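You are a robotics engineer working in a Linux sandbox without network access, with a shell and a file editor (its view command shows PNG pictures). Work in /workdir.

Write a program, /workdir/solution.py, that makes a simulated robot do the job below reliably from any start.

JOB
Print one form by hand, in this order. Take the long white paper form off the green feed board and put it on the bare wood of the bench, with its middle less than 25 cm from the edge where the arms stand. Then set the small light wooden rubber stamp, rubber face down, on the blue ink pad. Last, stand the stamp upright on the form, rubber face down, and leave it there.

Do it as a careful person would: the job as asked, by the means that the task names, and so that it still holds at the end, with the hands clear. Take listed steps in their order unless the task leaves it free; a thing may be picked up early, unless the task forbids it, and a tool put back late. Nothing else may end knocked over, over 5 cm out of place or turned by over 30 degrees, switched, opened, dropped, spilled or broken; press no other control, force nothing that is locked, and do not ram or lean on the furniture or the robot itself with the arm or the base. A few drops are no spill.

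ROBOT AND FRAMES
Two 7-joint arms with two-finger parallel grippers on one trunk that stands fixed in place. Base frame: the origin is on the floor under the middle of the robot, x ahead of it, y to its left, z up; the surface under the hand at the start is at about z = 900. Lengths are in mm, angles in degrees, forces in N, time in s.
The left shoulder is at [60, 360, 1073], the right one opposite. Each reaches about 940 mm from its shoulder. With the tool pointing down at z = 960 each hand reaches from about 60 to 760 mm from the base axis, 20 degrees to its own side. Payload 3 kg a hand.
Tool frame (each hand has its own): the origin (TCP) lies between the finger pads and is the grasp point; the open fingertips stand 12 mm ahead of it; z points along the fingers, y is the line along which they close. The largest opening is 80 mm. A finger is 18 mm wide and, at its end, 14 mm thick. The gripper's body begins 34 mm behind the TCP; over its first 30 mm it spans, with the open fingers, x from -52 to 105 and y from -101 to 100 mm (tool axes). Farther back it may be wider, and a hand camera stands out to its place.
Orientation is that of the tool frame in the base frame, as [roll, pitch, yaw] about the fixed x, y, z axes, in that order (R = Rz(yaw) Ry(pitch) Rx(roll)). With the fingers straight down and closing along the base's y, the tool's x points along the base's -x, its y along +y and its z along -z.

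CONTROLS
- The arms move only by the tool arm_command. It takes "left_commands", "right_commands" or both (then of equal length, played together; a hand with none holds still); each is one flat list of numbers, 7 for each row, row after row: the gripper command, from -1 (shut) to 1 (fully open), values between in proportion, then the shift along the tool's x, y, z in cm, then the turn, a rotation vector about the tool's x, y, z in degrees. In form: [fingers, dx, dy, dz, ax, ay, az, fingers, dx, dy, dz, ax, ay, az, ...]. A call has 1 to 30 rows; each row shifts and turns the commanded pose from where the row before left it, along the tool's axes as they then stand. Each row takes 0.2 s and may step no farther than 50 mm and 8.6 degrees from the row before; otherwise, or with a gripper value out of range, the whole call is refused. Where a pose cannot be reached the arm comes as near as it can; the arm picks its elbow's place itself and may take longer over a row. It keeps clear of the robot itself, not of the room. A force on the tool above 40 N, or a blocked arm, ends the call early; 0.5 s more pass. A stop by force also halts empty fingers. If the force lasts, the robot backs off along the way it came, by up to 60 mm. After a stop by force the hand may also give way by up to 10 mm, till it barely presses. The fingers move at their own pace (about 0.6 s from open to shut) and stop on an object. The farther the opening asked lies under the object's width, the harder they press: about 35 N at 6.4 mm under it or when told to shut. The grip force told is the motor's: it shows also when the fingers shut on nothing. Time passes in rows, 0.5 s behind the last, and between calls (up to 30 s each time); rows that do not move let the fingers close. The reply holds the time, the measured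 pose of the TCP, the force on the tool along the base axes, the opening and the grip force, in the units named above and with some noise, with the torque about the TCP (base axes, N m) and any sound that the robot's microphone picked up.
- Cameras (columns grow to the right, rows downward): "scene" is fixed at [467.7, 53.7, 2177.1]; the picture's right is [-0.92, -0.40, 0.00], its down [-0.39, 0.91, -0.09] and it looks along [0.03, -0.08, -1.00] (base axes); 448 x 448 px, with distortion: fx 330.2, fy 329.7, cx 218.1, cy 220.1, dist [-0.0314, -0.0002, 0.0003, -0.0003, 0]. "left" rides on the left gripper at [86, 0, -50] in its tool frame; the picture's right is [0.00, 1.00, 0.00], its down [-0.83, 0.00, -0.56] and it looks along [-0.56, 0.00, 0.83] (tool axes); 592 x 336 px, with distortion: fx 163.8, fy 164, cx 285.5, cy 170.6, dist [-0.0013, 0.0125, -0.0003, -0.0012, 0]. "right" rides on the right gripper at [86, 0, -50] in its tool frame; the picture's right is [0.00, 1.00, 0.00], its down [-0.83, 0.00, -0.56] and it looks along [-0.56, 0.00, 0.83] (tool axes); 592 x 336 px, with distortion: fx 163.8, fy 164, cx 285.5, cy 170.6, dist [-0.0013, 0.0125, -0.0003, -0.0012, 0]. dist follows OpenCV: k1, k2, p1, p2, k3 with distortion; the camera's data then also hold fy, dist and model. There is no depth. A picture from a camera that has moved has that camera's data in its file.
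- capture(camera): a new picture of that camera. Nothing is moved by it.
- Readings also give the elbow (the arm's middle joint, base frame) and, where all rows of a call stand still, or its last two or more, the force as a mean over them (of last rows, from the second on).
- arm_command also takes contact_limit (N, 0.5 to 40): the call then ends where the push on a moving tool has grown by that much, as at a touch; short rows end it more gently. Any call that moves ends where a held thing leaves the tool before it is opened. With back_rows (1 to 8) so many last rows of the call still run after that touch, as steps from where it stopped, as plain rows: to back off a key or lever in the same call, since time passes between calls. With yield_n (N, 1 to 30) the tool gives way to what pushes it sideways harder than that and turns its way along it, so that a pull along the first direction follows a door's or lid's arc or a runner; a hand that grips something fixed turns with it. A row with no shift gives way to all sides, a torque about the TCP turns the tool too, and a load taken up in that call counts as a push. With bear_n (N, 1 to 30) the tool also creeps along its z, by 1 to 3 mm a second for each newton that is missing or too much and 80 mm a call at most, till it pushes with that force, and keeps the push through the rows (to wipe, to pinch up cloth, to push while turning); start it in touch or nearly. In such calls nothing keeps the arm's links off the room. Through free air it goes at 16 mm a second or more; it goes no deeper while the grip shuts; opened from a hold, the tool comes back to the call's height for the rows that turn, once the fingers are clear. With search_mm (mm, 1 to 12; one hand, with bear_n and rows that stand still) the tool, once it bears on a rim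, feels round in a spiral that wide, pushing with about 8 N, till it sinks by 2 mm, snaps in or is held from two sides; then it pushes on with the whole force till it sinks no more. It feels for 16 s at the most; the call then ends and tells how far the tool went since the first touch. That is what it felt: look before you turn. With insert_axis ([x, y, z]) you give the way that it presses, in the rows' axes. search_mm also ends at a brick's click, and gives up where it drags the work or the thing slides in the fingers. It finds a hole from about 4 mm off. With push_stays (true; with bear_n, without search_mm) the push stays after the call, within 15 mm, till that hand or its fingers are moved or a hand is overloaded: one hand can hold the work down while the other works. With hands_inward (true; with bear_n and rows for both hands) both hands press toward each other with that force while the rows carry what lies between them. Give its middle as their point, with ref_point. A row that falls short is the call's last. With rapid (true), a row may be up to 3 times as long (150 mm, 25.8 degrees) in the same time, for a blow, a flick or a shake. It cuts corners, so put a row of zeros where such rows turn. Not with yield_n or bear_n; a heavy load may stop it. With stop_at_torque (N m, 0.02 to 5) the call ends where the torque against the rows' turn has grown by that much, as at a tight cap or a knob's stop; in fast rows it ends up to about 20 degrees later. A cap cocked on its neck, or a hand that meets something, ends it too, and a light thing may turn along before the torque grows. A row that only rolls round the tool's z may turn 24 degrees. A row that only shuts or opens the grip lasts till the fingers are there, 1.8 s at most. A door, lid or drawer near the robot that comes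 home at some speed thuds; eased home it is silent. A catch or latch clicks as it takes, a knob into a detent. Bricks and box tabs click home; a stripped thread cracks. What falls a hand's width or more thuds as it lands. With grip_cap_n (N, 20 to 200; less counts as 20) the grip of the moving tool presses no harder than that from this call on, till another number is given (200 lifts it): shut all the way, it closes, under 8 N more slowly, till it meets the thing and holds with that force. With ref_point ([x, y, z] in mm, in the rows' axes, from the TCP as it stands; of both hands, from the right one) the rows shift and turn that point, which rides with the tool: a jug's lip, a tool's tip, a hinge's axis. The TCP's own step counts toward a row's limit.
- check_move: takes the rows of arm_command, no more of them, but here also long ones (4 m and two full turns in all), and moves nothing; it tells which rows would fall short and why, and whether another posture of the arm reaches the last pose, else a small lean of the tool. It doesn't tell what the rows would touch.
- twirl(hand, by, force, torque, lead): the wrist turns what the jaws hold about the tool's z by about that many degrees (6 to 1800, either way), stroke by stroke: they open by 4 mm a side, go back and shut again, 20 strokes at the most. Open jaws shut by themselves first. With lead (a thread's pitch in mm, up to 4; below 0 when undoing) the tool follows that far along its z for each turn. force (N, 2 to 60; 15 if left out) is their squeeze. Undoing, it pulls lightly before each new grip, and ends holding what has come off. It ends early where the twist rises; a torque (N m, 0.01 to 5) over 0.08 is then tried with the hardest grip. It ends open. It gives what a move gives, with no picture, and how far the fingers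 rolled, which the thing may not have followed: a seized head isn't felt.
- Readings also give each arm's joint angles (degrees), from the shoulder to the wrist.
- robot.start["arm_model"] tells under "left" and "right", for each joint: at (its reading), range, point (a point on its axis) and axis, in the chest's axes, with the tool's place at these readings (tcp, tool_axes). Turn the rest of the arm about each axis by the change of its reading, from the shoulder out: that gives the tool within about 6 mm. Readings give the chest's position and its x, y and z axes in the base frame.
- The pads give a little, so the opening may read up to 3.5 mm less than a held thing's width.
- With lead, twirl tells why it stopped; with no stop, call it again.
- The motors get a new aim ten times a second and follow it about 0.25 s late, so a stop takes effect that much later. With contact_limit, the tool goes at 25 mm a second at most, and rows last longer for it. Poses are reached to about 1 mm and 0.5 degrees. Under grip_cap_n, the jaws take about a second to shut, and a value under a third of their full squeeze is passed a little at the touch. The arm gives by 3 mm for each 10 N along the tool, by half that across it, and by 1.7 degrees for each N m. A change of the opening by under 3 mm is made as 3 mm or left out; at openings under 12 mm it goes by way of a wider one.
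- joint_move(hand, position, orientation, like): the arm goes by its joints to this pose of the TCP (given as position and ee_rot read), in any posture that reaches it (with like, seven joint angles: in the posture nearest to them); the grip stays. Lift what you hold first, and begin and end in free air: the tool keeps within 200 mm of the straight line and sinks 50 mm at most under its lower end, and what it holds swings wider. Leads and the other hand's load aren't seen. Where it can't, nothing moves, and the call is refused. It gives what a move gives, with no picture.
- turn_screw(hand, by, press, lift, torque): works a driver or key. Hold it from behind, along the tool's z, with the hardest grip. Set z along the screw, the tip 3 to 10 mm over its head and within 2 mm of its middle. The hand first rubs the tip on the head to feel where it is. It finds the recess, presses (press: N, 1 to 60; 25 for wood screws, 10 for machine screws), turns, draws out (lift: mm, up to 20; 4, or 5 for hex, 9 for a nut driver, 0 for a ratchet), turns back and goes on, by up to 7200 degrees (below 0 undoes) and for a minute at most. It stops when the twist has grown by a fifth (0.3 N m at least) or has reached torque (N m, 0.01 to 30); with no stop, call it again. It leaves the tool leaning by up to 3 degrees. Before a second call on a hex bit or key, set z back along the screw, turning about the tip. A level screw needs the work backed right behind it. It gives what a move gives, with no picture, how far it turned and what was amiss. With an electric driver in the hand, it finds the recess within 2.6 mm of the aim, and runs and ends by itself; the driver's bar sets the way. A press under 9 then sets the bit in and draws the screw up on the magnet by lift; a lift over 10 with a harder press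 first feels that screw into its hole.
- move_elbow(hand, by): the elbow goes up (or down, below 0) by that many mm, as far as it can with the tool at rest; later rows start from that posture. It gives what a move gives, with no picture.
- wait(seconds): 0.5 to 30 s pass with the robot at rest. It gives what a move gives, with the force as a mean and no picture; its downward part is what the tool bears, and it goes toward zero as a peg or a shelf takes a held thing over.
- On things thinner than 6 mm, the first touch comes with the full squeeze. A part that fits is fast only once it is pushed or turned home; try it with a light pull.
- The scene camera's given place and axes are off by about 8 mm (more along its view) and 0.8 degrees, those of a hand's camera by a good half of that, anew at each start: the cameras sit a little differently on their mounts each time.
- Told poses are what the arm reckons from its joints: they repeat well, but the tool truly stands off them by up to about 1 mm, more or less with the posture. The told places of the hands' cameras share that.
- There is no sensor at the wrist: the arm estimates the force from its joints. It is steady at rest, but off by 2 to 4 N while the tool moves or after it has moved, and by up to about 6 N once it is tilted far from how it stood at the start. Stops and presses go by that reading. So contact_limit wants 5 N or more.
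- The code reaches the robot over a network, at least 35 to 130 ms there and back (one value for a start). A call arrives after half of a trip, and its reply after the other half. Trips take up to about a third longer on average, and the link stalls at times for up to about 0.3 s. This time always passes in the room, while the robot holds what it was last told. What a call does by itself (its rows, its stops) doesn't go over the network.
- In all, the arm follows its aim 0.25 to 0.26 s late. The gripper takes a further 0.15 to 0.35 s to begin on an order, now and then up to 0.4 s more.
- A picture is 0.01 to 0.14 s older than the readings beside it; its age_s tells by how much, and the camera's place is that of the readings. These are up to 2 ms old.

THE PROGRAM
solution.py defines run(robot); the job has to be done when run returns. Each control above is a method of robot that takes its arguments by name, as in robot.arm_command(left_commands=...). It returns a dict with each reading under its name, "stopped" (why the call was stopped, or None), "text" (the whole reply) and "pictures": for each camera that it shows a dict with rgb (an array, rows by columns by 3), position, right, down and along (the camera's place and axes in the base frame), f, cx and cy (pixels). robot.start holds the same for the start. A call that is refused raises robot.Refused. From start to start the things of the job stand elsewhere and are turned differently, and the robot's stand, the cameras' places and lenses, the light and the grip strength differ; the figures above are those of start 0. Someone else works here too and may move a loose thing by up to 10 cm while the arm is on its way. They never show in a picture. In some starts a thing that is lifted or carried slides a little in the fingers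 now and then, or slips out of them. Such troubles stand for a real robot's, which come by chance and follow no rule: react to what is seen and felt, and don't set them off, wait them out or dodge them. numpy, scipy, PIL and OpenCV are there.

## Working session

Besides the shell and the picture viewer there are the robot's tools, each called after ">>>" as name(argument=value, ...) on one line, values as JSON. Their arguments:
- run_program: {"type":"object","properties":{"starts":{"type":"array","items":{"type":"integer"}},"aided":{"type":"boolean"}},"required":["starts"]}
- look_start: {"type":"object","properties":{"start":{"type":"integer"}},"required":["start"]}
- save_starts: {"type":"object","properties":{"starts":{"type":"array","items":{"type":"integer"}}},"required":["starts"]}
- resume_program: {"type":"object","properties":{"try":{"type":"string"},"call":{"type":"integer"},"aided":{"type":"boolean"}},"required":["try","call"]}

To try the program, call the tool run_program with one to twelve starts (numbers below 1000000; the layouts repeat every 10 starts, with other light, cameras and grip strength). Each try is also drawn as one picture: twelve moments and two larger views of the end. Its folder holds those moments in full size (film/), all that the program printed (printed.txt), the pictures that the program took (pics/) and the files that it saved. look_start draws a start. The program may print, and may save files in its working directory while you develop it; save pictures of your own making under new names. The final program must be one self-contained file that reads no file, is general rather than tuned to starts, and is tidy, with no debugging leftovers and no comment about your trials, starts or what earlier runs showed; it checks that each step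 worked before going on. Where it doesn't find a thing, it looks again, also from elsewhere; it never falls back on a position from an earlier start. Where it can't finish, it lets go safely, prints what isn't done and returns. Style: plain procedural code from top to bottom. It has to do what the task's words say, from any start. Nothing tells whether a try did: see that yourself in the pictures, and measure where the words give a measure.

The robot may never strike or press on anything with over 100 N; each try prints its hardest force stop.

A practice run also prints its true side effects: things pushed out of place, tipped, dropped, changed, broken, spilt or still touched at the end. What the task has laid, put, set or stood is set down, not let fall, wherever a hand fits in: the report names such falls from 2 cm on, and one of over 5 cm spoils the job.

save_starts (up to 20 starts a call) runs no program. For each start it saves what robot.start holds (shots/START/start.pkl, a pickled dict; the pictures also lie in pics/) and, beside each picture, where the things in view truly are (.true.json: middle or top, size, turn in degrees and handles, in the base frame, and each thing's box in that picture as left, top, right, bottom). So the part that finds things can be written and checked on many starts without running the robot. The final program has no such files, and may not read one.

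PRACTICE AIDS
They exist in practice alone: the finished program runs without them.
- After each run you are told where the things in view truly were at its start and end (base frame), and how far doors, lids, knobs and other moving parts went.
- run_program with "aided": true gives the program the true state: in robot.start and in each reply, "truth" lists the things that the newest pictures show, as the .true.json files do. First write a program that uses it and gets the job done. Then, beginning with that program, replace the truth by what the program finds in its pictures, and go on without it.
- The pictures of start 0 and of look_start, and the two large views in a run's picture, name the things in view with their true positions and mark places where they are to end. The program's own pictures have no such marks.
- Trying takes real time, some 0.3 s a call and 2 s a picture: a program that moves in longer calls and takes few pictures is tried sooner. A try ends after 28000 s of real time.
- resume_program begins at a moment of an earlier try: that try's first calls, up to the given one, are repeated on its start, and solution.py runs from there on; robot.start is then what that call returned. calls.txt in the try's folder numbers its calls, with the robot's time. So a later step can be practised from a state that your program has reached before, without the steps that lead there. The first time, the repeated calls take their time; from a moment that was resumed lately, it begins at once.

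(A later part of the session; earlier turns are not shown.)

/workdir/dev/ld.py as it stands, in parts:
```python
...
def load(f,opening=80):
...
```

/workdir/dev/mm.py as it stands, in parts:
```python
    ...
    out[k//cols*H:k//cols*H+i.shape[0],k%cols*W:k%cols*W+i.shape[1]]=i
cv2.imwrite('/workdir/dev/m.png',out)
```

```bash
cd /workdir && sed -n 338,692p dev/main.py
```

```text
        error = least_squares(lambda e: np.r_[gaps(e).ravel(), e / [5, 5, 5, 0.6, 0.6, 0.6]], error,
                              loss="cauchy", f_scale=softness, x_scale=[1, 1, 1, 0.2, 0.2, 0.2]).x
        agreed = int((np.linalg.norm(gaps(error), axis=1) < 2).sum())
    return error, agreed


def calibrate(robot, hand):
    """Learn a hand camera's mounting and colours from views of the bench; returns the view from the park."""
    views = []
    for x, y, z, heading in ((400, 270, 240, 55), (360, 330, 280, 30)):
        for sense in (-1, 1):
            hover(robot, hand, np.array([x, y * SIDE[hand], BENCH + z]), tool(sense * heading * SIDE[hand]))
            views.append(snapshot(robot, hand))
        park(robot, hand)
        views.append(snapshot(robot, hand))
        error, agreed = mounting_error(views)
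        if agreed >= 40:
            cameras[hand] = (error, *learn_colours(views))
            return develop(views[-1], hand)
    raise Unfinished(f"the {hand} camera does not show the bench clearly")


# ---------------------------------------------------------------- colours, each as a level from 0 to 1

def is_wood(rgb):
    r, g, b = np.moveaxis(np.log(rgb + 1), -1, 0)
    return (np.abs(r + b - 2 * g) < 0.16) & (np.abs(r - b - 0.55) < 0.35) & (np.abs(g - np.log(0.9 * WOOD[1])) < 0.48)


def light_wood(view):
    r, g, b = cv2.split(view["rgb"])
    lit = ramp((r - b) / view["yellow"], 1.05, 1.45) * ramp(b / r, 0.82, 0.76)
    shaded = ramp(b / r, 0.52, 0.44) * ramp(r, 35, 50)
    return np.maximum(lit, shaded) * ramp((g - b) / np.maximum(r - b, 5), 0.25, 0.35) * ramp(g / r, 0.95, 0.91)


def ink_blue(view):
    r, g, b = cv2.split(view["rgb"])
    return ramp(b - r, 15, 75) * ramp((g - r) / np.maximum(b - r, 10), 0.12, 0.24)


def paper_white(view):
    r, g, b = cv2.split(view["rgb"])
    return (ramp(np.minimum(r, b), 120, 210) * ramp(np.abs(r - b) / (r + b), 0.12, 0.05)
            * ramp((2 * g - r - b) / g, 0.11, 0.04))


def board_green(view):
    r, g, b = cv2.split(view["rgb"])
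    return (ramp((2 * g - r - b) / g, 0.04, 0.09) * ramp(g, 100, 130) * ramp((g - r) / g, -0.06, -0.02)
            * ramp(b / g, 0.75, 0.85))


def without(view, level):
    """The view with the pixels of some colour, and their fringe, counted as out of sight."""
    return dict(view, free=view["free"] * (cv2.dilate(level, np.ones((5, 5))) < 0.7))


# ---------------------------------------------------------------- flat things

def search_rectangle(view, level, size, z, area, beside=None):
    """The rectangle that the level fills best, with a score up to 1. beside: a colour that borders on it."""
    step, band = size.max() / 60, size.min() / 6
    points = grid(*area, z, step)
    values, seen = sample(view, level, points)
    signed = (2 * values - 1) * seen
    neighbour = None if beside is None else sample(view, beside, points)[0] * seen
    span = int(np.hypot(*(size + 2 * band)) / 2 / step) + 1
    offsets = grid(-span, span + 1, -span, span + 1, 0, 1) * step
    best = {"score": -np.inf}
    for yaw in range(0, 180, 4):
        out = outside(offsets, {"middle": 0, "yaw": yaw}, size)
        inside, rim = (out < 0).astype(np.float32), ((out > 0) & (out < band)).astype(np.float32)
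        score = cv2.filter2D(signed, -1, (inside / inside.sum() - rim / rim.sum()) / 2, borderType=cv2.BORDER_CONSTANT)
        if neighbour is not None:
            share = cv2.filter2D(neighbour, -1, rim / rim.sum(), borderType=cv2.BORDER_CONSTANT)
            score *= ramp(share, -0.15, 0.15)
        cell = np.unravel_index(score.argmax(), score.shape)
        if score[cell] > best["score"]:
            best = {"middle": points[cell], "yaw": float(yaw), "score": float(score[cell])}
    return best


def find_edges(view, level, points, normals, reach):
    """Where the level drops along each normal, within reach of its point, and where it clearly does."""
    steps = np.linspace(-reach - 3, reach + 3, 61)
    values, seen = sample(view, level, points[:, None] + normals[:, None] * steps[:, None])
    width = max(2, round(3 / (steps[1] - steps[0])))
    drop = (values[:, :-2 * width] - values[:, 2 * width:]) * (seen[:, :-2 * width] & seen[:, 2 * width:])
    drop = cv2.GaussianBlur(drop, (2 * width + 1, 1), 0)
    return points + normals * steps[width + drop.argmax(1), None], drop.max(1) > 0.2


def fit_rectangle(view, level, guess, size):
    """The guess refined on its edges, with its size as seen and the share of each side that was found."""
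    normals = np.repeat([[1.0, 0, 0], [-1, 0, 0], [0, 1, 0], [0, -1, 0]], 20, axis=0)
    outline = normals + np.tile(np.linspace(-0.9, 0.9, 20), 4)[:, None] * np.cross(UP, normals)
    z = guess["middle"][2]
    fit = np.r_[guess["middle"][:2], guess["yaw"], size]
    for reach in (size.min() / 6, size.min() / 12):
        axes = turn("z", fit[2])
        points = at_height(fit, z) + (outline * at_height(fit[3:] / 2, 0)) @ axes.T
        edges, clear = find_edges(view, level, points, normals @ axes.T, reach)

        def gaps(trial):
            local = (edges - at_height(trial, z)) @ turn("z", trial[2])
            return (local * normals).sum(1) - np.abs(normals[:, :2]) @ trial[3:] / 2

        start = fit
        fit = least_squares(lambda f: np.r_[gaps(f)[clear], 0.3 * (f[3:] - size), 0.02 * (f - start)], start,
                            loss="cauchy", f_scale=reach / 5).x
    found = (clear & (np.abs(gaps(fit)) < size.min() / 25)).reshape(4, -1).mean(1)
    return dict(guess, middle=at_height(fit, z), yaw=fit[2], size=fit[3:], found=found)


def well_seen(rectangle, size, least_score):
    """Whether a short and a long side were found, with the right size and colour between the sides."""
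    found = rectangle["found"]
    return (rectangle["score"] > least_score and found[:2].max() >= 0.5 and found[2:].max() >= 0.5
            and found.sum() >= 1.5 and np.abs(rectangle["size"] - size).max() < 0.13 * size.min())


def find_pad(view):
    level, view = ink_blue(view), without(view, light_wood(view))
    points = grid(130, 720, -850, 600, PAD_TOP, 4)
    values, seen = sample(view, level, points)
    blue = cv2.blur(values * seen, (13, 13))
    x, y, _ = points[np.unravel_index(blue.argmax(), blue.shape)]
    guess = search_rectangle(view, level, PAD, PAD_TOP, (x - 120, x + 120, y - 120, y + 120))
    pad = fit_rectangle(view, level, guess, PAD)
    return pad if well_seen(pad, PAD, 0.33) else None


def find_form_on_board(view):
    level = paper_white(view)
    guess = search_rectangle(view, level, FORM, BOARD_TOP, (450, 1300, -750, 500), board_green(view))
    form = fit_rectangle(view, level, guess, FORM)
    return form if well_seen(form, FORM, 0.5) else None


def find_form_on_bench(view):
    level = paper_white(view)
    guess = search_rectangle(view, level, FORM, BENCH, (50, 900, -750, 700))
    form = fit_rectangle(view, level, guess, FORM)
    return form if well_seen(form, FORM, 0.45) else None


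def find_board(view):
    level, view = board_green(view), without(view, paper_white(view))
    board = fit_rectangle(view, level, search_rectangle(view, level, BOARD, BOARD_TOP, (400, 1400, -850, 500)), BOARD)
    return board if well_seen(board, BOARD, 0.3) else None


def find_bench_edge(views):
    """The bench's front edge, as the line where the wood's colour sets in: a point of it and the bench's yaw."""
    levels = [np.clip(view["rgb"][..., 0] - view["rgb"][..., 2], 0, 45) for view in views]
    best, edge = 10.0, None
    for yaw in np.arange(-15, 15.1, 0.5):
        points = grid(60, 420, -350, 351, BENCH, 3)[:, ::4] @ turn("z", yaw).T
        total = count = 0
        for view, level in zip(views, levels):
            values, seen = sample(view, level, points)
            both = seen[4:] & seen[:-4]
            total, count = total + ((values[4:] - values[:-4]) * both).sum(1), count + both.sum(1)
        onset = cv2.GaussianBlur(total / np.maximum(count, 40), (1, 5), 0).ravel()
        if onset.max() > best:
            best, edge = onset.max(), (turn("z", yaw) @ [66 + 3 * onset.argmax(), 0, BENCH], float(yaw))
    return edge


# ---------------------------------------------------------------- the stamp

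def stamp_patch(view, level, foot, axes):
    """The part of a level image around the stamp, enlarged."""
    pixels = project(view, foot + np.vstack([BLOCK, BULB]) @ axes.T)
    extent, limit = np.ptp(pixels, axis=0).max(), np.array(level.shape[::-1])
    low = np.clip(pixels.min(0) - extent / 2, 0, limit - 4).astype(int)
    high = np.clip(pixels.max(0) + extent / 2, low + 4, limit).astype(int)
    zoom = int(np.clip(100 / max(extent, 1), 1, 4))
    crop = np.s_[low[1]:high[1], low[0]:high[0]]
    return {"origin": low, "zoom": zoom, "level": cv2.resize(level[crop], None, fx=zoom, fy=zoom),
            "free": cv2.resize(view["free"][crop], None, fx=zoom, fy=zoom, interpolation=cv2.INTER_NEAREST)}


def draw_stamp(view, patch, foot, axes):
    """2 where the stamp must show light wood, 1 where it may: the block's sides bear a label."""
    image = np.zeros_like(patch["free"])
    shows_back = (view["eye"] - foot) @ axes[:, 2] > 20
    for part, value in ((BLOCK, 1), (BLOCK[:4], 2 if shows_back else 1), (NECK, 2), (BULB, 2)):
        paint(view, foot + part @ axes.T, image, value, patch["origin"], patch["zoom"])
    return image


def stamp_score(view, patch, foot, axes):
    image, signed = draw_stamp(view, patch, foot, axes) * patch["free"], 2 * patch["level"] - 1
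    return float(signed[image == 2].sum() + np.maximum(signed[image == 1], -0.2).sum())


def fit_stamp(view, level, foot, axes, freedom):
    """The stamp's pose refined on its outline, how well it matches (up to 1) and how much of it is in sight."""
    patch = stamp_patch(view, level, foot, axes)

    def moved(amounts):
        change = amounts @ freedom
        turned = Rotation.from_rotvec(change[3:], degrees=True).as_matrix() @ axes
        return foot + change[:3] + KNOB * (axes - turned)[:, 2], turned

    best = np.zeros(len(freedom))
    for spread in (1.0, 0.4):
        simplex = best + spread * np.eye(len(best) + 1, len(best), -1)
        best = minimize(lambda amounts: -stamp_score(view, patch, *moved(amounts)), best, method="Nelder-Mead",
                        options={"initial_simplex": simplex, "xatol": 0.04, "fatol": np.inf}).x
    whole = draw_stamp(view, patch, *moved(best))
    image, shown = whole * patch["free"], patch["level"] * patch["free"]
    near = cv2.distanceTransform((image == 0).astype(np.uint8), cv2.DIST_L2, 3) < 0.3 * np.sqrt((image > 0).sum())
    match = shown[image > 0].sum() / max((image == 2).sum() + shown[near & (image < 2)].sum(), 1)
    foot, axes = moved(best)
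    corners = project(view, foot + np.vstack([BLOCK, BULB]) @ axes.T)
    framed = ((corners > 0) & (corners < level.shape[::-1])).all(1).mean()
    return {"foot": foot, "axes": axes, "knob": foot + KNOB * axes[:, 2], "match": float(match),
            "visible": framed * (image > 0).sum() / max((whole > 0).sum(), 1)}


def surface_under(point):
    on_pad = known.get("pad") is not None and outside(point, known["pad"], PAD) < 0
    return PAD_TOP if on_pad else BENCH


def find_stamp(view):
    """The stamp, standing or lying on the bench, or None."""
    level = light_wood(view)
    count, _, stats, middles = cv2.connectedComponentsWithStats(((level > 0.5) * view["free"]).astype(np.uint8))
    best, best_rank = None, 0.76
    for i in range(1, count):
        spot = unproject(view, middles[i], BENCH + 35)[0]
        local = view["axes"] @ (spot - view["eye"])
        area = stats[i, cv2.CC_STAT_AREA] * local[2] ** 3 / np.linalg.norm(local) / view["focal"].prod()
        if not (700 < area < 5000 and -30 < inward(spot) < 520 and abs(spot[1]) < 750):
            continue
        for tumble, height in RESTS:
            guesses = []
            for yaw in range(0, 360 if height else 180, 20):
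                axes = turn("z", yaw) @ turn("xy", tumble)
                z = surface_under(spot) + height + 36 * axes[2, 2]
                guesses.append((unproject(view, middles[i], z)[0] - 36 * axes[:, 2], axes))
            patch = stamp_patch(view, level, *guesses[0])
            guesses.sort(key=lambda guess: -stamp_score(view, patch, *guess))
            for guess in guesses[:2]:
                fit = fit_stamp(view, level, *guess, ON_A_TOP)
                rank = fit["match"] - (0.03 if height else 0)
                if fit["visible"] > 0.8 and rank > best_rank:
                    best, best_rank = fit, rank
    return best


def stands_on(stamp, rectangle, size, margin):
    corners = stamp["foot"] + BLOCK @ stamp["axes"].T
    return tilt_of(stamp["axes"]) < 8 and outside(corners, rectangle, size).max() < -margin


# ---------------------------------------------------------------- finding things and free room

MAP = grid(100, 780, -850, 700, BENCH, CELL)


def update_map(views):
    """Note where the views show bare wood; what none of them shows stays as it was."""
    shown, bare = np.zeros(MAP.shape[:2], bool), np.zeros(MAP.shape[:2], bool)
    for view in views:
        colours, seen = sample(view, view["rgb"], MAP)
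        sight = MAP - view["eye"]
        seen &= np.hypot(sight[..., 0], sight[..., 1]) < -1.7 * sight[..., 2]
        shown, bare = shown | seen, bare | (seen & is_wood(colours))
    bare = cv2.morphologyEx(bare.astype(np.uint8), cv2.MORPH_CLOSE, np.ones((6, 6))) > 0
    known["bare"] = np.where(shown, bare, known.get("bare", False))


def clearance(free):
    """For each cell of the map, the distance to the nearest cell of the bench that is not free."""
    return CELL * cv2.distanceTransform((free | (inward(MAP) < 20)).astype(np.uint8), cv2.DIST_L2, 5)


def map_value(values, points):
    cells = np.round((points - MAP[0, 0])[..., :2] / CELL).astype(int)
    return values[np.clip(cells[..., 0], 0, len(values) - 1), np.clip(cells[..., 1], 0, values.shape[1] - 1)]


def near_stamp(radius):
    return np.linalg.norm((MAP - known["stamp"]["foot"])[..., :2], axis=-1) < radius


def search(robot, name, finder, first_hand):
    """Look for a thing from one place after another, with both hands."""
    for x, y, z, heading in ((330, 330, 340, 0), (480, 200, 300, 0), (330, 520, 260, 20), (280, 100, 260, -30)):
        for hand in (first_hand, OTHER[first_hand]):
            park(robot, OTHER[hand])
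            opening[hand] = 80
            hover(robot, hand, np.array([x, y * SIDE[hand], BENCH + z]), tool(heading * SIDE[hand]))
            found = finder(look(robot, hand))
            if found is not None:
                return found
    raise Unfinished(f"the {name} cannot be found")


def survey(robot, views=None):
    """From both parks: where the bench is bare, and where the pad and the stamp are."""
    if views is None:
        for hand in SIDE:
            park(robot, hand)
        views = [look(robot, hand) for hand in SIDE]
    update_map(views)
    pads = [pad for pad in map(find_pad, views) if pad is not None]
    known["pad"] = pads[-1] if pads else search(robot, "ink pad", find_pad, "right")
    stamps = [stamp for stamp in map(find_stamp, views) if stamp is not None]
    known["stamp"] = max(stamps, key=lambda s: s["match"]) if stamps else search(robot, "stamp", find_stamp, "left")
    return views


def get_bearings(robot):
    for hand in SIDE:
        known[hand + " posture"] = list(readings[hand + "_joint angles"])
    views = [calibrate(robot, hand) for hand in SIDE]
    edge = find_bench_edge(views) or search(robot, "bench's edge", lambda view: find_bench_edge([view]), "right")
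    known["edge"], known["bench yaw"] = edge
    survey(robot, views)


# ---------------------------------------------------------------- step 1: the form

def across(form):
    """The direction across the form that leads away from the robot."""
    direction = turn("z", form["yaw"])[:, 1]
    return direction * np.sign(direction[0])


def sheet_poses(hand, origin, direction, steps):
    """Poses of a hand that pinches a sheet by its faces, from (ahead, up, lean) steps."""
    return [(origin + ahead * direction + up * UP, tool(heading_of(direction), lean, 90 * SIDE[hand]))
            for ahead, up, lean in steps]


def pinch_poses(hand, edge, direction):
    """Over the form's edge, before it and around it; then up, turning so that the sheet comes to hang flat."""
    return sheet_poses(hand, edge, direction, ((-45, 110, 55), (-29, 35, 60), (14, 10, 60),
                                               (0, 65, 47), (-45, 125, 28), (-130, 175, 12)))


def laying_poses(hand, middle):
    """Far edge down first, then back and down so that the sheet rolls out; last, out from under it."""
    return sheet_poses(hand, middle, turn("z", known["bench yaw"])[:, 0], (
        (65, 265, 10), (70, 170, 12), (45, 148, 14), (15, 125, 18), (-25, 90, 25), (-50, 55, 30), (-65, 32, 30),
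        (-105, 34, 30), (-95, 130, 15)))
```

```bash
cd /workdir && cut -c1-260 runs/006_start3/log.txt | head -190
```

```text
1 arm_c left t 2.4 [400.3, 270.2, 1139.5] w 79.9 q [20, -38, -4, 144, -3, 74, -38] 
3 capture left < form [895.0, -103.0, 985.0]  1.0> <stamp [613.0, 293.0, 939.0] 93.0 0> <p pad [450.0, -531.0, 914.0] 2.0 >
4 arm_c left t 7.5 [400.6, 269.7, 1140.3] w 79.9 q [-5, -40, 16, 144, 10, 75, 60] 
6 capture left < form [895.0, -103.0, 985.0]  1.0> <stamp [613.0, 293.0, 939.0] 93.0 0> <p pad [450.0, -531.0, 914.0] 2.0 >
7 arm_c left t 11.1 [269.1, 380.8, 1299.5] w 79.9 q [9, -58, -6, 130, -5, 108, 4] 
9 capture left < form [895.0, -103.0, 985.0]  1.0> <stamp [613.0, 293.0, 939.0] 93.0 0> <p pad [450.0, -531.0, 914.0] 2.0 >
    mounting_error ([0.2, -0.6, -1.2, 0.3, 0.1, -0.4], 163)
10 arm_c right t 15.1 [399.8, -270.3, 1139.5] w 79.9 q [15, -38, 0, 144, 0, 74, -40] 
12 capture right < form [895.0, -103.0, 985.0]  1.0> <stamp [613.0, 293.0, 939.0] 93.0 0> <p pad [450.0, -531.0, 914.0] 2.0 >
13 arm_c right t 20.2 [400.1, -269.9, 1140.7] w 79.9 q [-10, -40, 20, 143, 13, 76, 58] 
15 capture right < form [895.0, -103.0, 985.0]  1.0> <stamp [613.0, 293.0, 939.0] 93.0 0> <p pad [450.0, -531.0, 914.0] 2.0 >
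16 arm_c right t 23.7 [269.6, -380.9, 1299.2] w 79.9 q [5, -57, -4, 130, -4, 107, 1] 
18 capture right < form [895.0, -103.0, 985.0]  1.0> <stamp [613.0, 293.0, 939.0] 93.0 0> <p pad [450.0, -531.0, 914.0] 2.0 >
    mounting_error ([0.3, -1.5, 1.8, 0.7, -0.6, 0.1], 95)
    find_bench_edge ([248.8, 8.7, 900.0], 2.00)
    find_pad None
    find_pad {middle=[448.9, -531.6, 914.0] yaw=2.39 score=0.81 size=[99.9, 61.8] found=[1.0, 1.0, 1.0, 1.0]}
    find_stamp {foot=[628.8, 618.4, 915.5] axes=[yaw96 tilt90] match=0.87 visible=0.88}
    find_stamp {foot=[613.5, 297.2, 900.0] axes=[yaw103 tilt0] match=0.86 visible=1.00}
19 arm_c right t 28.9 [499.9, -199.6, 1240.1] w 79.9 q [6, -26, 13, 124, 1, 68, 18] 
21 capture right < form [895.0, -103.0, 985.0]  1.0> <stamp [613.0, 293.0, 939.0] 93.0 0> <p pad [450.0, -531.0, 914.0] 2.0 >
    find_form_on_board {middle=[890.5, -109.6, 986.0] yaw=65.16 score=0.75 size=[386.4, 171.4] found=[0.4, 1.0, 1.0, 0.8]}
    find_board {middle=[924.3, -229.7, 986.0] yaw=50.60 score=0.61 size=[545.0, 269.8] found=[0.6, 1.0, 0.2, 0.9]}
22 arm_c right t 32.6 [682.1, -12.6, 1199.3] w 79.9 q [16, 27, 24, 67, -24, 82, 64] 
24 capture right < form [895.0, -103.0, 985.0]  1.0> <stamp [613.0, 293.0, 939.0] 93.0 0> <p pad [450.0, -531.0, 914.0] 2.0 >
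    find_form_on_board {middle=[894.9, -105.0, 986.0] yaw=64.22 score=0.79 size=[403.6, 172.7] found=[0.8, 1.0, 0.8, 1.0]}
    find_board {middle=[925.3, -230.9, 986.0] yaw=50.74 score=0.59 size=[542.6, 274.5] found=[0.6, 1.0, 0.2, 0.7]}
25 arm_c right t 37.7 [270.0, -381.0, 1298.6] w 79.9 q [5, -58, -5, 130, -4, 107, 1] 
26 arm_c left t 43.7 [775.4, -46.8, 1092.4] w 60.1 q [20, 34, 8, 88, -44, 4, -50] 
27 arm_c left t 45.6 [791.5, -54.9, 1021.5] w 60.1 q [37, 45, -18, 82, -48, -11, -32] 
29 capture left < form [895.0, -103.0, 985.0]  1.0> <stamp [613.0, 293.0, 939.0] 93.0 0> <p pad [450.0, -531.0, 914.0] 2.0 >
30 arm_c left t 50.3 [828.0, -72.8, 995.8] w 60.1 q [29, 55, -6, 68, -47, -4, -39] 
31 arm_c left t 52.1 [828.0, -72.9, 995.7] w 1.7 q [29, 55, -6, 68, -47, -4, -39] 
32 arm_c left t 56.2 [698.4, -10.8, 1162.1] w 1.3 q [8, 31, 32, 70, -19, 72, -77] 
    pinch_form left
34 capture right < form [689.0, -1.0, 1070.0]  0.37> <stamp [613.0, 293.0, 939.0] 93.0 0> <p pad [450.0, -531.0, 914.0] 2.0 >
    choose_form_place [373.1, 33.0, 900.0]
35 arm_c left t 60.2 [438.8, 34.7, 1163.8] w 1.3 q [6, -19, 33, 124, 4, 64, -52] 
36 arm_c left t 65.4 [306.8, 31.2, 933.6] w 1.3 q [-2, -27, 66, 162, -8, 17, -16] 
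37 arm_c left t 66.7 [306.8, 31.2, 933.5] w 25.4 q [-2, -28, 67, 162, -8, 17, -16] 
38 arm_c left t 69.3 [277.6, 29.5, 1030.9] w 25.4 q [25, -33, 36, 155, 9, 46, -36] 
39 arm_c left t 72.3 [330.3, 60.3, 1189.4] w 79.9 q [2, -36, 35, 129, 20, 83, 29] 
41 capture left < form [380.0, 37.0, 900.0]  1.0> <stamp [613.0, 293.0, 939.0] 93.0 0> <p pad [450.0, -531.0, 914.0] 2.0 >
    find_form_on_bench {middle=[379.7, 36.5, 900.0] yaw=92.21 score=0.92 size=[400.8, 161.1] found=[1.0, 1.0, 1.0, 1.0]}
    form_in_place True
42 arm_c left t 76.1 [269.3, 380.5, 1299.1] w 79.9 q [-1, -57, -2, 130, -2, 107, -2] 
44 capture left < form [380.0, 37.0, 900.0]  1.0> <stamp [613.0, 293.0, 939.0] 93.0 0> <p pad [450.0, -531.0, 914.0] 2.0 >
46 capture right < form [380.0, 37.0, 900.0]  1.0> <stamp [613.0, 293.0, 939.0] 93.0 0> <p pad [450.0, -531.0, 914.0] 2.0 >
    find_pad None
    find_pad {middle=[448.7, -531.6, 914.0] yaw=2.32 score=0.81 size=[98.7, 61.7] found=[1.0, 1.0, 1.0, 1.0]}
    find_stamp {foot=[613.3, 292.0, 900.0] axes=[yaw96 tilt0] match=0.85 visible=1.00}
    find_stamp {foot=[613.0, 296.5, 900.0] axes=[yaw102 tilt0] match=0.86 visible=1.00}
    choose_handover [485.0, -240.0, 900.0]
47 arm_c left t 83.0 [612.9, 296.7, 1071.2] w 66.0 q [3, 2, 4, 117, 0, 62, 0] 
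49 capture left < form [380.0, 37.0, 900.0]  1.0> <stamp [613.0, 293.0, 939.0] 93.0 0> <p pad [450.0, -531.0, 914.0] 2.0 >
    find_stamp {foot=[613.8, 292.4, 900.0] axes=[yaw93 tilt0] match=0.93 visible=1.00}
50 arm_c left t 85.5 [613.6, 292.0, 1015.7] w 66.0 q [3, 5, 4, 120, -1, 55, 1] 
52 capture left < form [380.0, 37.0, 900.0]  1.0> <stamp [613.0, 293.0, 939.0] 93.0 0> <p pad [450.0, -531.0, 914.0] 2.0 >
    find_stamp {foot=[613.1, 292.6, 900.0] axes=[yaw94 tilt0] match=0.96 visible=1.00}
53 arm_c left t 89.9 [613.5, 292.8, 958.3] w 66.0 q [3, 10, 4, 124, -1, 46, 1] 
55 capture left < form [380.0, 37.0, 900.0]  1.0> <stamp [613.0, 293.0, 939.0] 93.0 0> <p pad [450.0, -531.0, 914.0] 2.0 >
56 arm_c left t 93.1 [613.5, 292.8, 958.2] w 29.4 q [3, 10, 4, 124, 0, 46, 1] 
    pick_stamp ([0.5, 0.3, 58.2], [yaw80 tilt180])
    plan_way ([613.1, 292.6, 930.0], [475.0, 25.0, 930.0], [485.0, -240.0, 930.0])
57 arm_c left t 94.3 [613.1, 292.8, 988.2] w 29.4 q [3, 7, 4, 123, 0, 50, 1] 
58 arm_c left t 99.1 [483.0, -240.6, 987.3] w 29.4 q [38, 41, 24, 75, -16, 68, 8] 
60 capture left < form [380.0, 37.0, 900.0]  1.0> <stamp [483.0, -240.0, 968.0] 44.0 0> <p pad [450.0, -531.0, 914.0] 2.0 >
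    check_grip ([0.5, 0.3, 58.2], [yaw80 tilt180])
61 arm_c left t 101.1 [484.9, -240.8, 986.4] w 29.4 q [38, 41, 23, 74, -16, 68, 8] 
62 arm_c left t 104.9 [485.8, -240.3, 958.2] w 29.4 q [38, 42, 23, 76, -16, 64, 8] stopped in row 16 (left hand): the force on the tool changed by as much as was asked; the 
    move False
    lower_stamp True
63 arm_c left t 106.3 [485.8, -240.2, 958.2] w 66.3 q [38, 42, 23, 76, -16, 64, 8] 
64 arm_c left t 107.5 [485.3, -240.5, 1015.6] w 66.3 q [38, 39, 24, 72, -15, 71, 8] 
    carry_stamp True
66 capture left < form [380.0, 37.0, 900.0]  1.0> <stamp [486.0, -240.0, 939.0] 44.0 0> <p pad [450.0, -531.0, 914.0] 2.0 >
    find_stamp {foot=[486.5, -240.5, 900.0] axes=[yaw45 tilt0] match=0.96 visible=1.00}
67 arm_c left t 113.5 [267.4, 377.4, 1303.6] w 79.9 q [10, -58, -6, 129, -5, 108, 5] 
68 arm_c right t 116.9 [485.9, -240.6, 1070.6] w 66.0 q [13, -18, 2, 138, 1, 60, -2] 
70 capture right < form [380.0, 37.0, 900.0]  1.0> <stamp [486.0, -240.0, 939.0] 44.0 0> <p pad [450.0, -531.0, 914.0] 2.0 >
    find_stamp {foot=[486.4, -240.8, 900.0] axes=[yaw43 tilt0] match=0.94 visible=1.00}
71 arm_c right t 119.2 [486.3, -241.2, 1015.5] w 66.0 q [13, -14, 2, 143, 1, 51, -2] 
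73 capture right < form [380.0, 37.0, 900.0]  1.0> <stamp [486.0, -240.0, 939.0] 44.0 0> <p pad [450.0, -531.0, 914.0] 2.0 >
    find_stamp {foot=[486.6, -240.7, 900.0] axes=[yaw44 tilt0] match=0.96 visible=1.00}
74 arm_c right t 123.5 [487.1, -240.4, 958.3] w 66.0 q [13, -8, 3, 146, 0, 42, -2] 
76 capture right < form [380.0, 37.0, 900.0]  1.0> <stamp [486.0, -240.0, 939.0] 44.0 0> <p pad [450.0, -531.0, 914.0] 2.0 >
77 arm_c right t 126.5 [486.9, -240.8, 958.4] w 29.0 q [13, -8, 3, 146, 0, 42, -2] 
    pick_stamp ([0.2, 0.3, 58.4], [yaw154 tilt180])
    plan_way ([486.6, -240.7, 930.0], [488.2, -395.3, 930.0], [489.8, -549.9, 930.0])
78 arm_c right t 127.4 [486.5, -241.0, 988.2] w 29.4 q [13, -11, 3, 145, 0, 47, -2] 
79 arm_c right t 130.4 [489.5, -550.4, 988.2] w 29.4 q [-8, -7, -16, 140, -3, 47, 3] 
81 capture right < form [380.0, 37.0, 900.0]  1.0> <stamp [489.0, -549.0, 969.0] 3.0 1> <p pad [450.0, -531.0, 914.0] 2.0 >
    check_grip ([0.2, 0.3, 58.4], [yaw154 tilt180])
    find_pad {middle=[449.5, -531.1, 914.0] yaw=2.27 score=0.74 size=[98.3, 60.8] found=[0.6, 1.0, 1.0, 0.6]}
82 arm_c right t 133.0 [449.5, -530.8, 988.3] w 29.4 q [-9, -15, -15, 148, -6, 47, 5] 
83 arm_c right t 135.6 [449.8, -530.7, 972.5] w 29.4 q [-9, -13, -15, 148, -5, 44, 4] stopped in row 10 (right hand): the force on the tool changed by as much as was asked; the
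    move False
    lower_stamp True
84 arm_c right t 137.0 [449.8, -530.7, 972.5] w 66.3 q [-9, -13, -15, 148, -5, 44, 4] 
85 arm_c right t 138.2 [449.5, -530.8, 1031.1] w 66.3 q [-9, -19, -14, 145, -6, 54, 5] 
    carry_stamp True
87 capture right < form [380.0, 37.0, 900.0]  1.0> <stamp [449.0, -530.0, 953.0] 3.0 0> <p pad [450.0, -531.0, 914.0] 2.0 >
    find_pad {middle=[449.2, -531.4, 914.0] yaw=2.27 score=0.49 size=[99.5, 61.2] found=[0.4, 1.0, 1.0, 0.6]}
    find_stamp {foot=[450.2, -531.1, 914.0] axes=[yaw1 tilt0] match=0.95 visible=1.00}
    stands_on True
88 arm_c right t 140.7 [449.7, -531.1, 1030.1] w 66.3 q [-10, -19, -13, 145, -5, 54, 13] 
90 capture right < form [380.0, 37.0, 900.0]  1.0> <stamp [449.0, -530.0, 953.0] 3.0 0> <p pad [450.0, -531.0, 914.0] 2.0 >
    find_stamp {foot=[450.1, -531.2, 914.0] axes=[yaw-1 tilt0] match=0.95 visible=1.00}
91 arm_c right t 145.1 [449.9, -531.2, 971.3] w 66.3 q [-10, -13, -14, 149, -4, 44, 12] 
93 capture right < form [380.0, 37.0, 900.0]  1.0> <stamp [449.0, -530.0, 953.0] 3.0 0> <p pad [450.0, -531.0, 914.0] 2.0 >
94 arm_c right t 148.1 [450.1, -531.4, 971.6] w 30.0 q [-10, -13, -14, 149, -4, 44, 12] 
    pick_stamp ([0.2, -0.1, 57.6], [yaw149 tilt180])
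    plan_way ([450.1, -531.2, 930.0], [425.7, -227.6, 930.0], [401.3, 75.9, 930.0])
95 arm_c right t 149.1 [450.4, -531.1, 987.7] w 30.0 q [-10, -14, -14, 148, -4, 47, 12] 
96 arm_c right t 154.0 [398.7, 76.5, 986.8] w 30.0 q [32, 7, 21, 123, -3, 50, -7] 
98 capture right < form [380.0, 37.0, 900.0]  1.0> <stamp [398.0, 74.0, 968.0] 97.0 0> <p pad [450.0, -531.0, 914.0] 2.0 >
    check_grip ([0.2, -0.1, 57.6], [yaw149 tilt180])
    find_form_on_bench None
    plan_way ([401.3, 75.9, 930.0], [401.3, 75.9, 930.0], [401.3, 75.9, 930.0])
99 arm_c right t 156.1 [401.5, 76.3, 987.9] w 30.0 q [32, 7, 21, 123, -3, 50, -7] 
100 arm_c right t 157.1 [401.6, 76.1, 987.4] w 30.0 q [31, 7, 21, 123, -3, 50, -7] 
102 capture right < form [380.0, 37.0, 900.0]  1.0> <stamp [400.0, 75.0, 969.0] 96.0 1> <p pad [450.0, -531.0, 914.0] 2.0 >
    check_grip ([0.2, -0.1, 57.6], [yaw149 tilt180])
    find_form_on_bench None
    plan_way ([401.3, 75.9, 930.0], [417.0, 104.4, 930.0], [432.6, 132.9, 930.0])
103 arm_c right t 159.3 [401.5, 76.2, 987.3] w 30.0 q [32, 7, 21, 123, -3, 50, -7] 
104 arm_c right t 160.6 [432.9, 132.9, 1003.5] w 30.0 q [34, 17, 21, 108, -7, 57, -4] 
106 capture right < form [380.0, 37.0, 900.0]  1.0> <stamp [432.0, 131.0, 985.0] 96.0 1> <p pad [450.0, -531.0, 914.0] 2.0 >
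    check_grip ([0.2, -0.1, 57.6], [yaw149 tilt180])
    find_form_on_bench None
    plan_way ([432.6, 132.9, 930.0], [420.6, 111.0, 930.0], [408.6, 89.1, 930.0])
107 arm_c right t 162.9 [432.9, 132.8, 986.8] w 30.0 q [34, 18, 21, 109, -7, 54, -4] 
108 arm_c right t 164.7 [407.5, 89.3, 1098.2] w 30.0 q [31, 2, 22, 112, -1, 66, -8] 
110 capture right < form [380.0, 37.0, 900.0]  1.0> <stamp [407.0, 88.0, 1079.0] 97.0 0> <p pad [450.0, -531.0, 914.0] 2.0 >
    check_grip ([0.2, -0.1, 57.6], [yaw149 tilt180])
    find_form_on_bench {middle=[379.4, 38.3, 900.0] yaw=92.20 score=0.61 size=[400.0, 161.6] found=[0.8, 0.0, 0.6, 0.6]}
    plan_way ([408.6, 89.1, 930.0], [404.8, 83.4, 930.0], [401.1, 77.7, 930.0])
111 arm_c right t 168.2 [408.4, 88.8, 987.5] w 30.0 q [31, 9, 21, 120, -5, 51, -6] 
112 arm_c right t 169.2 [401.5, 77.9, 987.8] w 30.0 q [31, 7, 22, 123, -3, 50, -7] 
114 capture right < form [380.0, 37.0, 900.0]  1.0> <stamp [401.0, 76.0, 969.0] 97.0 1> <p pad [450.0, -531.0, 914.0] 2.0 >
    check_grip ([0.2, -0.1, 57.6], [yaw149 tilt180])
    find_form_on_bench None
    choose_handover [480.0, -715.0, 900.0]
    plan_way ([401.2, 77.9, 930.0], [440.6, -318.5, 930.0], [480.0, -715.0, 930.0])
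115 arm_c right t 177.2 [479.0, -688.2, 987.8] w 30.0 q [-4, 4, -34, 128, 2, 49, -101] 
116 arm_c right t 178.0 [481.7, -714.7, 988.4] w 30.0 q [-6, 7, -34, 124, 5, 50, -105] 
117 arm_c right t 178.9 [479.6, -714.1, 988.3] w 30.0 q [-6, 7, -34, 124, 6, 50, -106] 
118 arm_c right t 182.9 [479.8, -714.5, 957.5] w 30.0 q [-7, 10, -34, 126, 8, 46, -107] stopped in row 17 (right hand): the force on the tool changed by as much as was asked; the
    move False
    lower_stamp True
119 arm_c right t 184.2 [479.8, -714.5, 957.5] w 66.0 q [-7, 10, -34, 126, 8, 46, -107] 
120 arm_c right t 185.4 [479.9, -714.3, 1015.3] w 66.0 q [-6, 4, -34, 122, 3, 54, -104] 
    carry_stamp False
122 capture right < form [380.0, 37.0, 900.0]  1.0> <stamp [479.0, -716.0, 939.0] 97.0 0> <p pad [450.0, -531.0, 914.0] 2.0 >
    find_form_on_bench None
    find_stamp None
123 arm_c right t 190.1 [270.4, -380.3, 1300.5] w 79.9 q [-16, -57, 4, 130, 4, 108, -12] 
125 capture left < form [380.0, 37.0, 900.0]  1.0> <stamp [479.0, -716.0, 939.0] 97.0 0> <p pad [450.0, -531.0, 914.0] 2.0 >
127 capture right < form [380.0, 37.0, 900.0]  1.0> <stamp [479.0, -716.0, 939.0] 97.0 0> <p pad [450.0, -531.0, 914.0] 2.0 >
    find_pad None
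    find_pad {middle=[448.6, -531.4, 914.0] yaw=2.37 score=0.82 size=[99.8, 61.8] found=[1.0, 1.0, 1.0, 1.0]}
    find_stamp {foot=[650.4, 602.6, 915.5] axes=[yaw119 tilt90] match=0.87 visible=0.88}
    find_stamp {foot=[480.9, -719.2, 900.0] axes=[yaw98 tilt0] match=0.83 visible=1.00}
128 arm_c left t 197.7 [704.2, 631.9, 1025.4] w 66.0 q [1, 33, -31, 84, 17, 68, -31] 
130 capture left < form [380.0, 37.0, 900.0]  1.0> <stamp [479.0, -716.0, 939.0] 97.0 0> <p pad [450.0, -531.0, 914.0] 2.0 >
    find_stamp {foot=[725.9, 356.6, 930.0] axes=[yaw137 tilt110] match=0.91 visible=0.96}
131 arm_c left t 202.5 [769.1, 318.1, 964.5] w 66.0 q [21, 37, -22, 84, 15, 62, -3] 
133 capture left < form [380.0, 37.0, 900.0]  1.0> <stamp [479.0, -716.0, 939.0] 97.0 0> <p pad [450.0, -531.0, 914.0] 2.0 >
    find_stamp None
134 arm_c left t 204.8 [767.9, 316.9, 1019.0] w 66.0 q [22, 34, -25, 81, 15, 68, -2] 
136 capture left < form [380.0, 37.0, 900.0]  1.0> <stamp [479.0, -716.0, 939.0] 97.0 0> <p pad [450.0, -531.0, 914.0] 2.0 >
    find_stamp None
    pick_stamp None
    carry_stamp False
138 capture left < form [380.0, 37.0, 900.0]  1.0> <stamp [479.0, -716.0, 939.0] 97.0 0> <p pad [450.0, -531.0, 914.0] 2.0 >
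    find_form_on_bench None
    find_stamp None
139 arm_c left t 211.2 [270.2, 379.5, 1300.6] w 79.9 q [24, -59, -12, 129, -11, 109, 15] 
141 capture left < form [380.0, 37.0, 900.0]  1.0> <stamp [479.0, -716.0, 939.0] 97.0 0> <p pad [450.0, -531.0, 914.0] 2.0 >
143 capture right < form [380.0, 37.0, 900.0]  1.0> <stamp [479.0, -716.0, 939.0] 97.0 0> <p pad [450.0, -531.0, 914.0] 2.0 >
    find_pad None
    find_pad {middle=[448.6, -531.5, 914.0] yaw=2.25 score=0.81 size=[99.8, 61.7] found=[1.0, 1.0, 1.0, 1.0]}
    find_stamp {foot=[654.4, 601.8, 915.5] axes=[yaw122 tilt90] match=0.87 visible=0.85}
    find_stamp {foot=[480.7, -719.2, 900.0] axes=[yaw99 tilt0] match=0.85 visible=1.00}
144 arm_c left t 218.4 [706.8, 632.6, 1026.6] w 66.0 q [12, 39, -47, 82, 29, 72, -35] 
146 capture left < form [380.0, 37.0, 900.0]  1.0> <stamp [479.0, -716.0, 939.0] 97.0 0> <p pad [450.0, -531.0, 914.0] 2.0 >
    find_stamp {foot=[728.7, 358.5, 930.0] axes=[yaw134 tilt110] match=0.91 visible=0.94}
147 arm_c left t 223.3 [770.2, 317.1, 963.9] w 66.0 q [35, 43, -42, 83, 30, 66, -9] 
149 capture left < form [380.0, 37.0, 900.0]  1.0> <stamp [479.0, -716.0, 939.0] 97.0 0> <p pad [450.0, -531.0, 914.0] 2.0 >
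    find_stamp None
```

```bash
cd /workdir && cat dev/mm.py dev/ld.py; ls runs/006_start3/pics | head -80; cat > dev/pk.py <<'E'
import pickle,sys,cv2,numpy as np
# python dev/pk.py run cols scale n n n -> dev/m.png
run,cols,sc=sys.argv[1],int(sys.argv[2]),float(sys.argv[3])
ims=[]
for n in sys.argv[4:]:
    d=pickle.load(open(f"runs/{run}/c{int(n):03d}.pkl","rb"))
    im=cv2.resize(d["pic"]["rgb"][...,::-1].copy(),None,fx=sc,fy=sc,interpolation=cv2.INTER_CUBIC)
    cv2.putText(im,f"{n} {d['hand']}",(5,18),0,0.6,(0,0,255),2)
    ims.append(im)
while len(ims)%cols: ims.append(ims[0]*0)
cv2.imwrite("dev/m.png",np.vstack([np.hstack(ims[i:i+cols]) for i in range(0,len(ims),cols)]))
E
python dev/pk.py 006_start3 2 1.3 98 106 110 125 130 122
```

```text
import sys,cv2,numpy as np
# usage: mm.py cols scale files...
cols=int(sys.argv[1]); sc=float(sys.argv[2]); ims=[cv2.imread(f) for f in sys.argv[3:]]
ims=[cv2.resize(i,None,fx=sc,fy=sc,interpolation=cv2.INTER_CUBIC if sc>1 else cv2.INTER_AREA) for i in ims]
H=max(i.shape[0] for i in ims); W=max(i.shape[1] for i in ims)
rows=(len(ims)+cols-1)//cols
out=np.zeros((rows*H,cols*W,3),'u1')
for k,(i,f) in enumerate(zip(ims,sys.argv[3:])):
    cv2.putText(i,f.split('/')[-1][:-4],(3,14),0,.5,(0,255,255),1)
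    out[k//cols*H:k//cols*H+i.shape[0],k%cols*W:k%cols*W+i.shape[1]]=i
cv2.imwrite('/workdir/dev/m.png',out)
import sys,glob,pickle,time; sys.path.insert(0,'/workdir/dev')
import io,contextlib
from v2 import *
MOUNT=np.array([[0,1,0],[-.8273,0,-.5617],[-.5617,0,.8273]])
def raw(f):
    r=pickle.load(open(f,'rb')); h=list(r['pictures'])[0]
    return make_view(r,h),{t['name']:t for t in r['truth']},h
CAL={}
def load(f,opening=80):
    d=f.rsplit('/',1)[0]; v,T,h=raw(f)
    if (d,h) not in CAL:
        vs=[raw(g)[0] for g in sorted(glob.glob(f'{d}/cap_*_{h}_survey.pkl'))]
        with contextlib.redirect_stdout(io.StringIO()): CAL[d,h]=calibrate(vs)[0],learn_colours(vs)
    e,c=CAL[d,h]
    R=v['axes'].T@MOUNT; tcp=v['eye']-R@[86.5,0,-50.3]
    v=balance(hide_hand(remount(v,e),tcp,R,opening),*c); v['tcp']=tcp; v['tool']=R
    return v,T
000_left.json
000_left.png
000_right.json
000_right.png
000_scene.json
000_scene.png
003_left.json
003_left.png
007_left.json
007_left.png
010_left.json
010_left.png
014_right.json
014_right.png
018_right.json
018_right.png
021_right.json
021_right.png
025_right.json
025_right.png
028_right.json
028_right.png
035_left.json
035_left.png
042_right.json
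042_right.png
051_left.json
051_left.png
054_left.json
054_left.png
057_right.json
057_right.png
061_left.json
061_left.png
064_left.json
064_left.png
068_left.json
068_left.png
074_left.json
074_left.png
081_left.json
081_left.png
086_right.json
086_right.png
090_right.json
090_right.png
093_right.json
093_right.png
099_right.json
099_right.png
106_right.json
106_right.png
109_right.json
109_right.png
113_right.json
113_right.png
119_right.json
119_right.png
123_right.json
123_right.png
127_right.json
127_right.png
132_right.json
132_right.png
136_right.json
136_right.png
145_right.json
145_right.png
149_left.json
149_left.png
151_right.json
151_right.png
155_left.json
155_left.png
158_left.json
158_left.png
161_left.json
161_left.png
163_left.json
163_left.png
```

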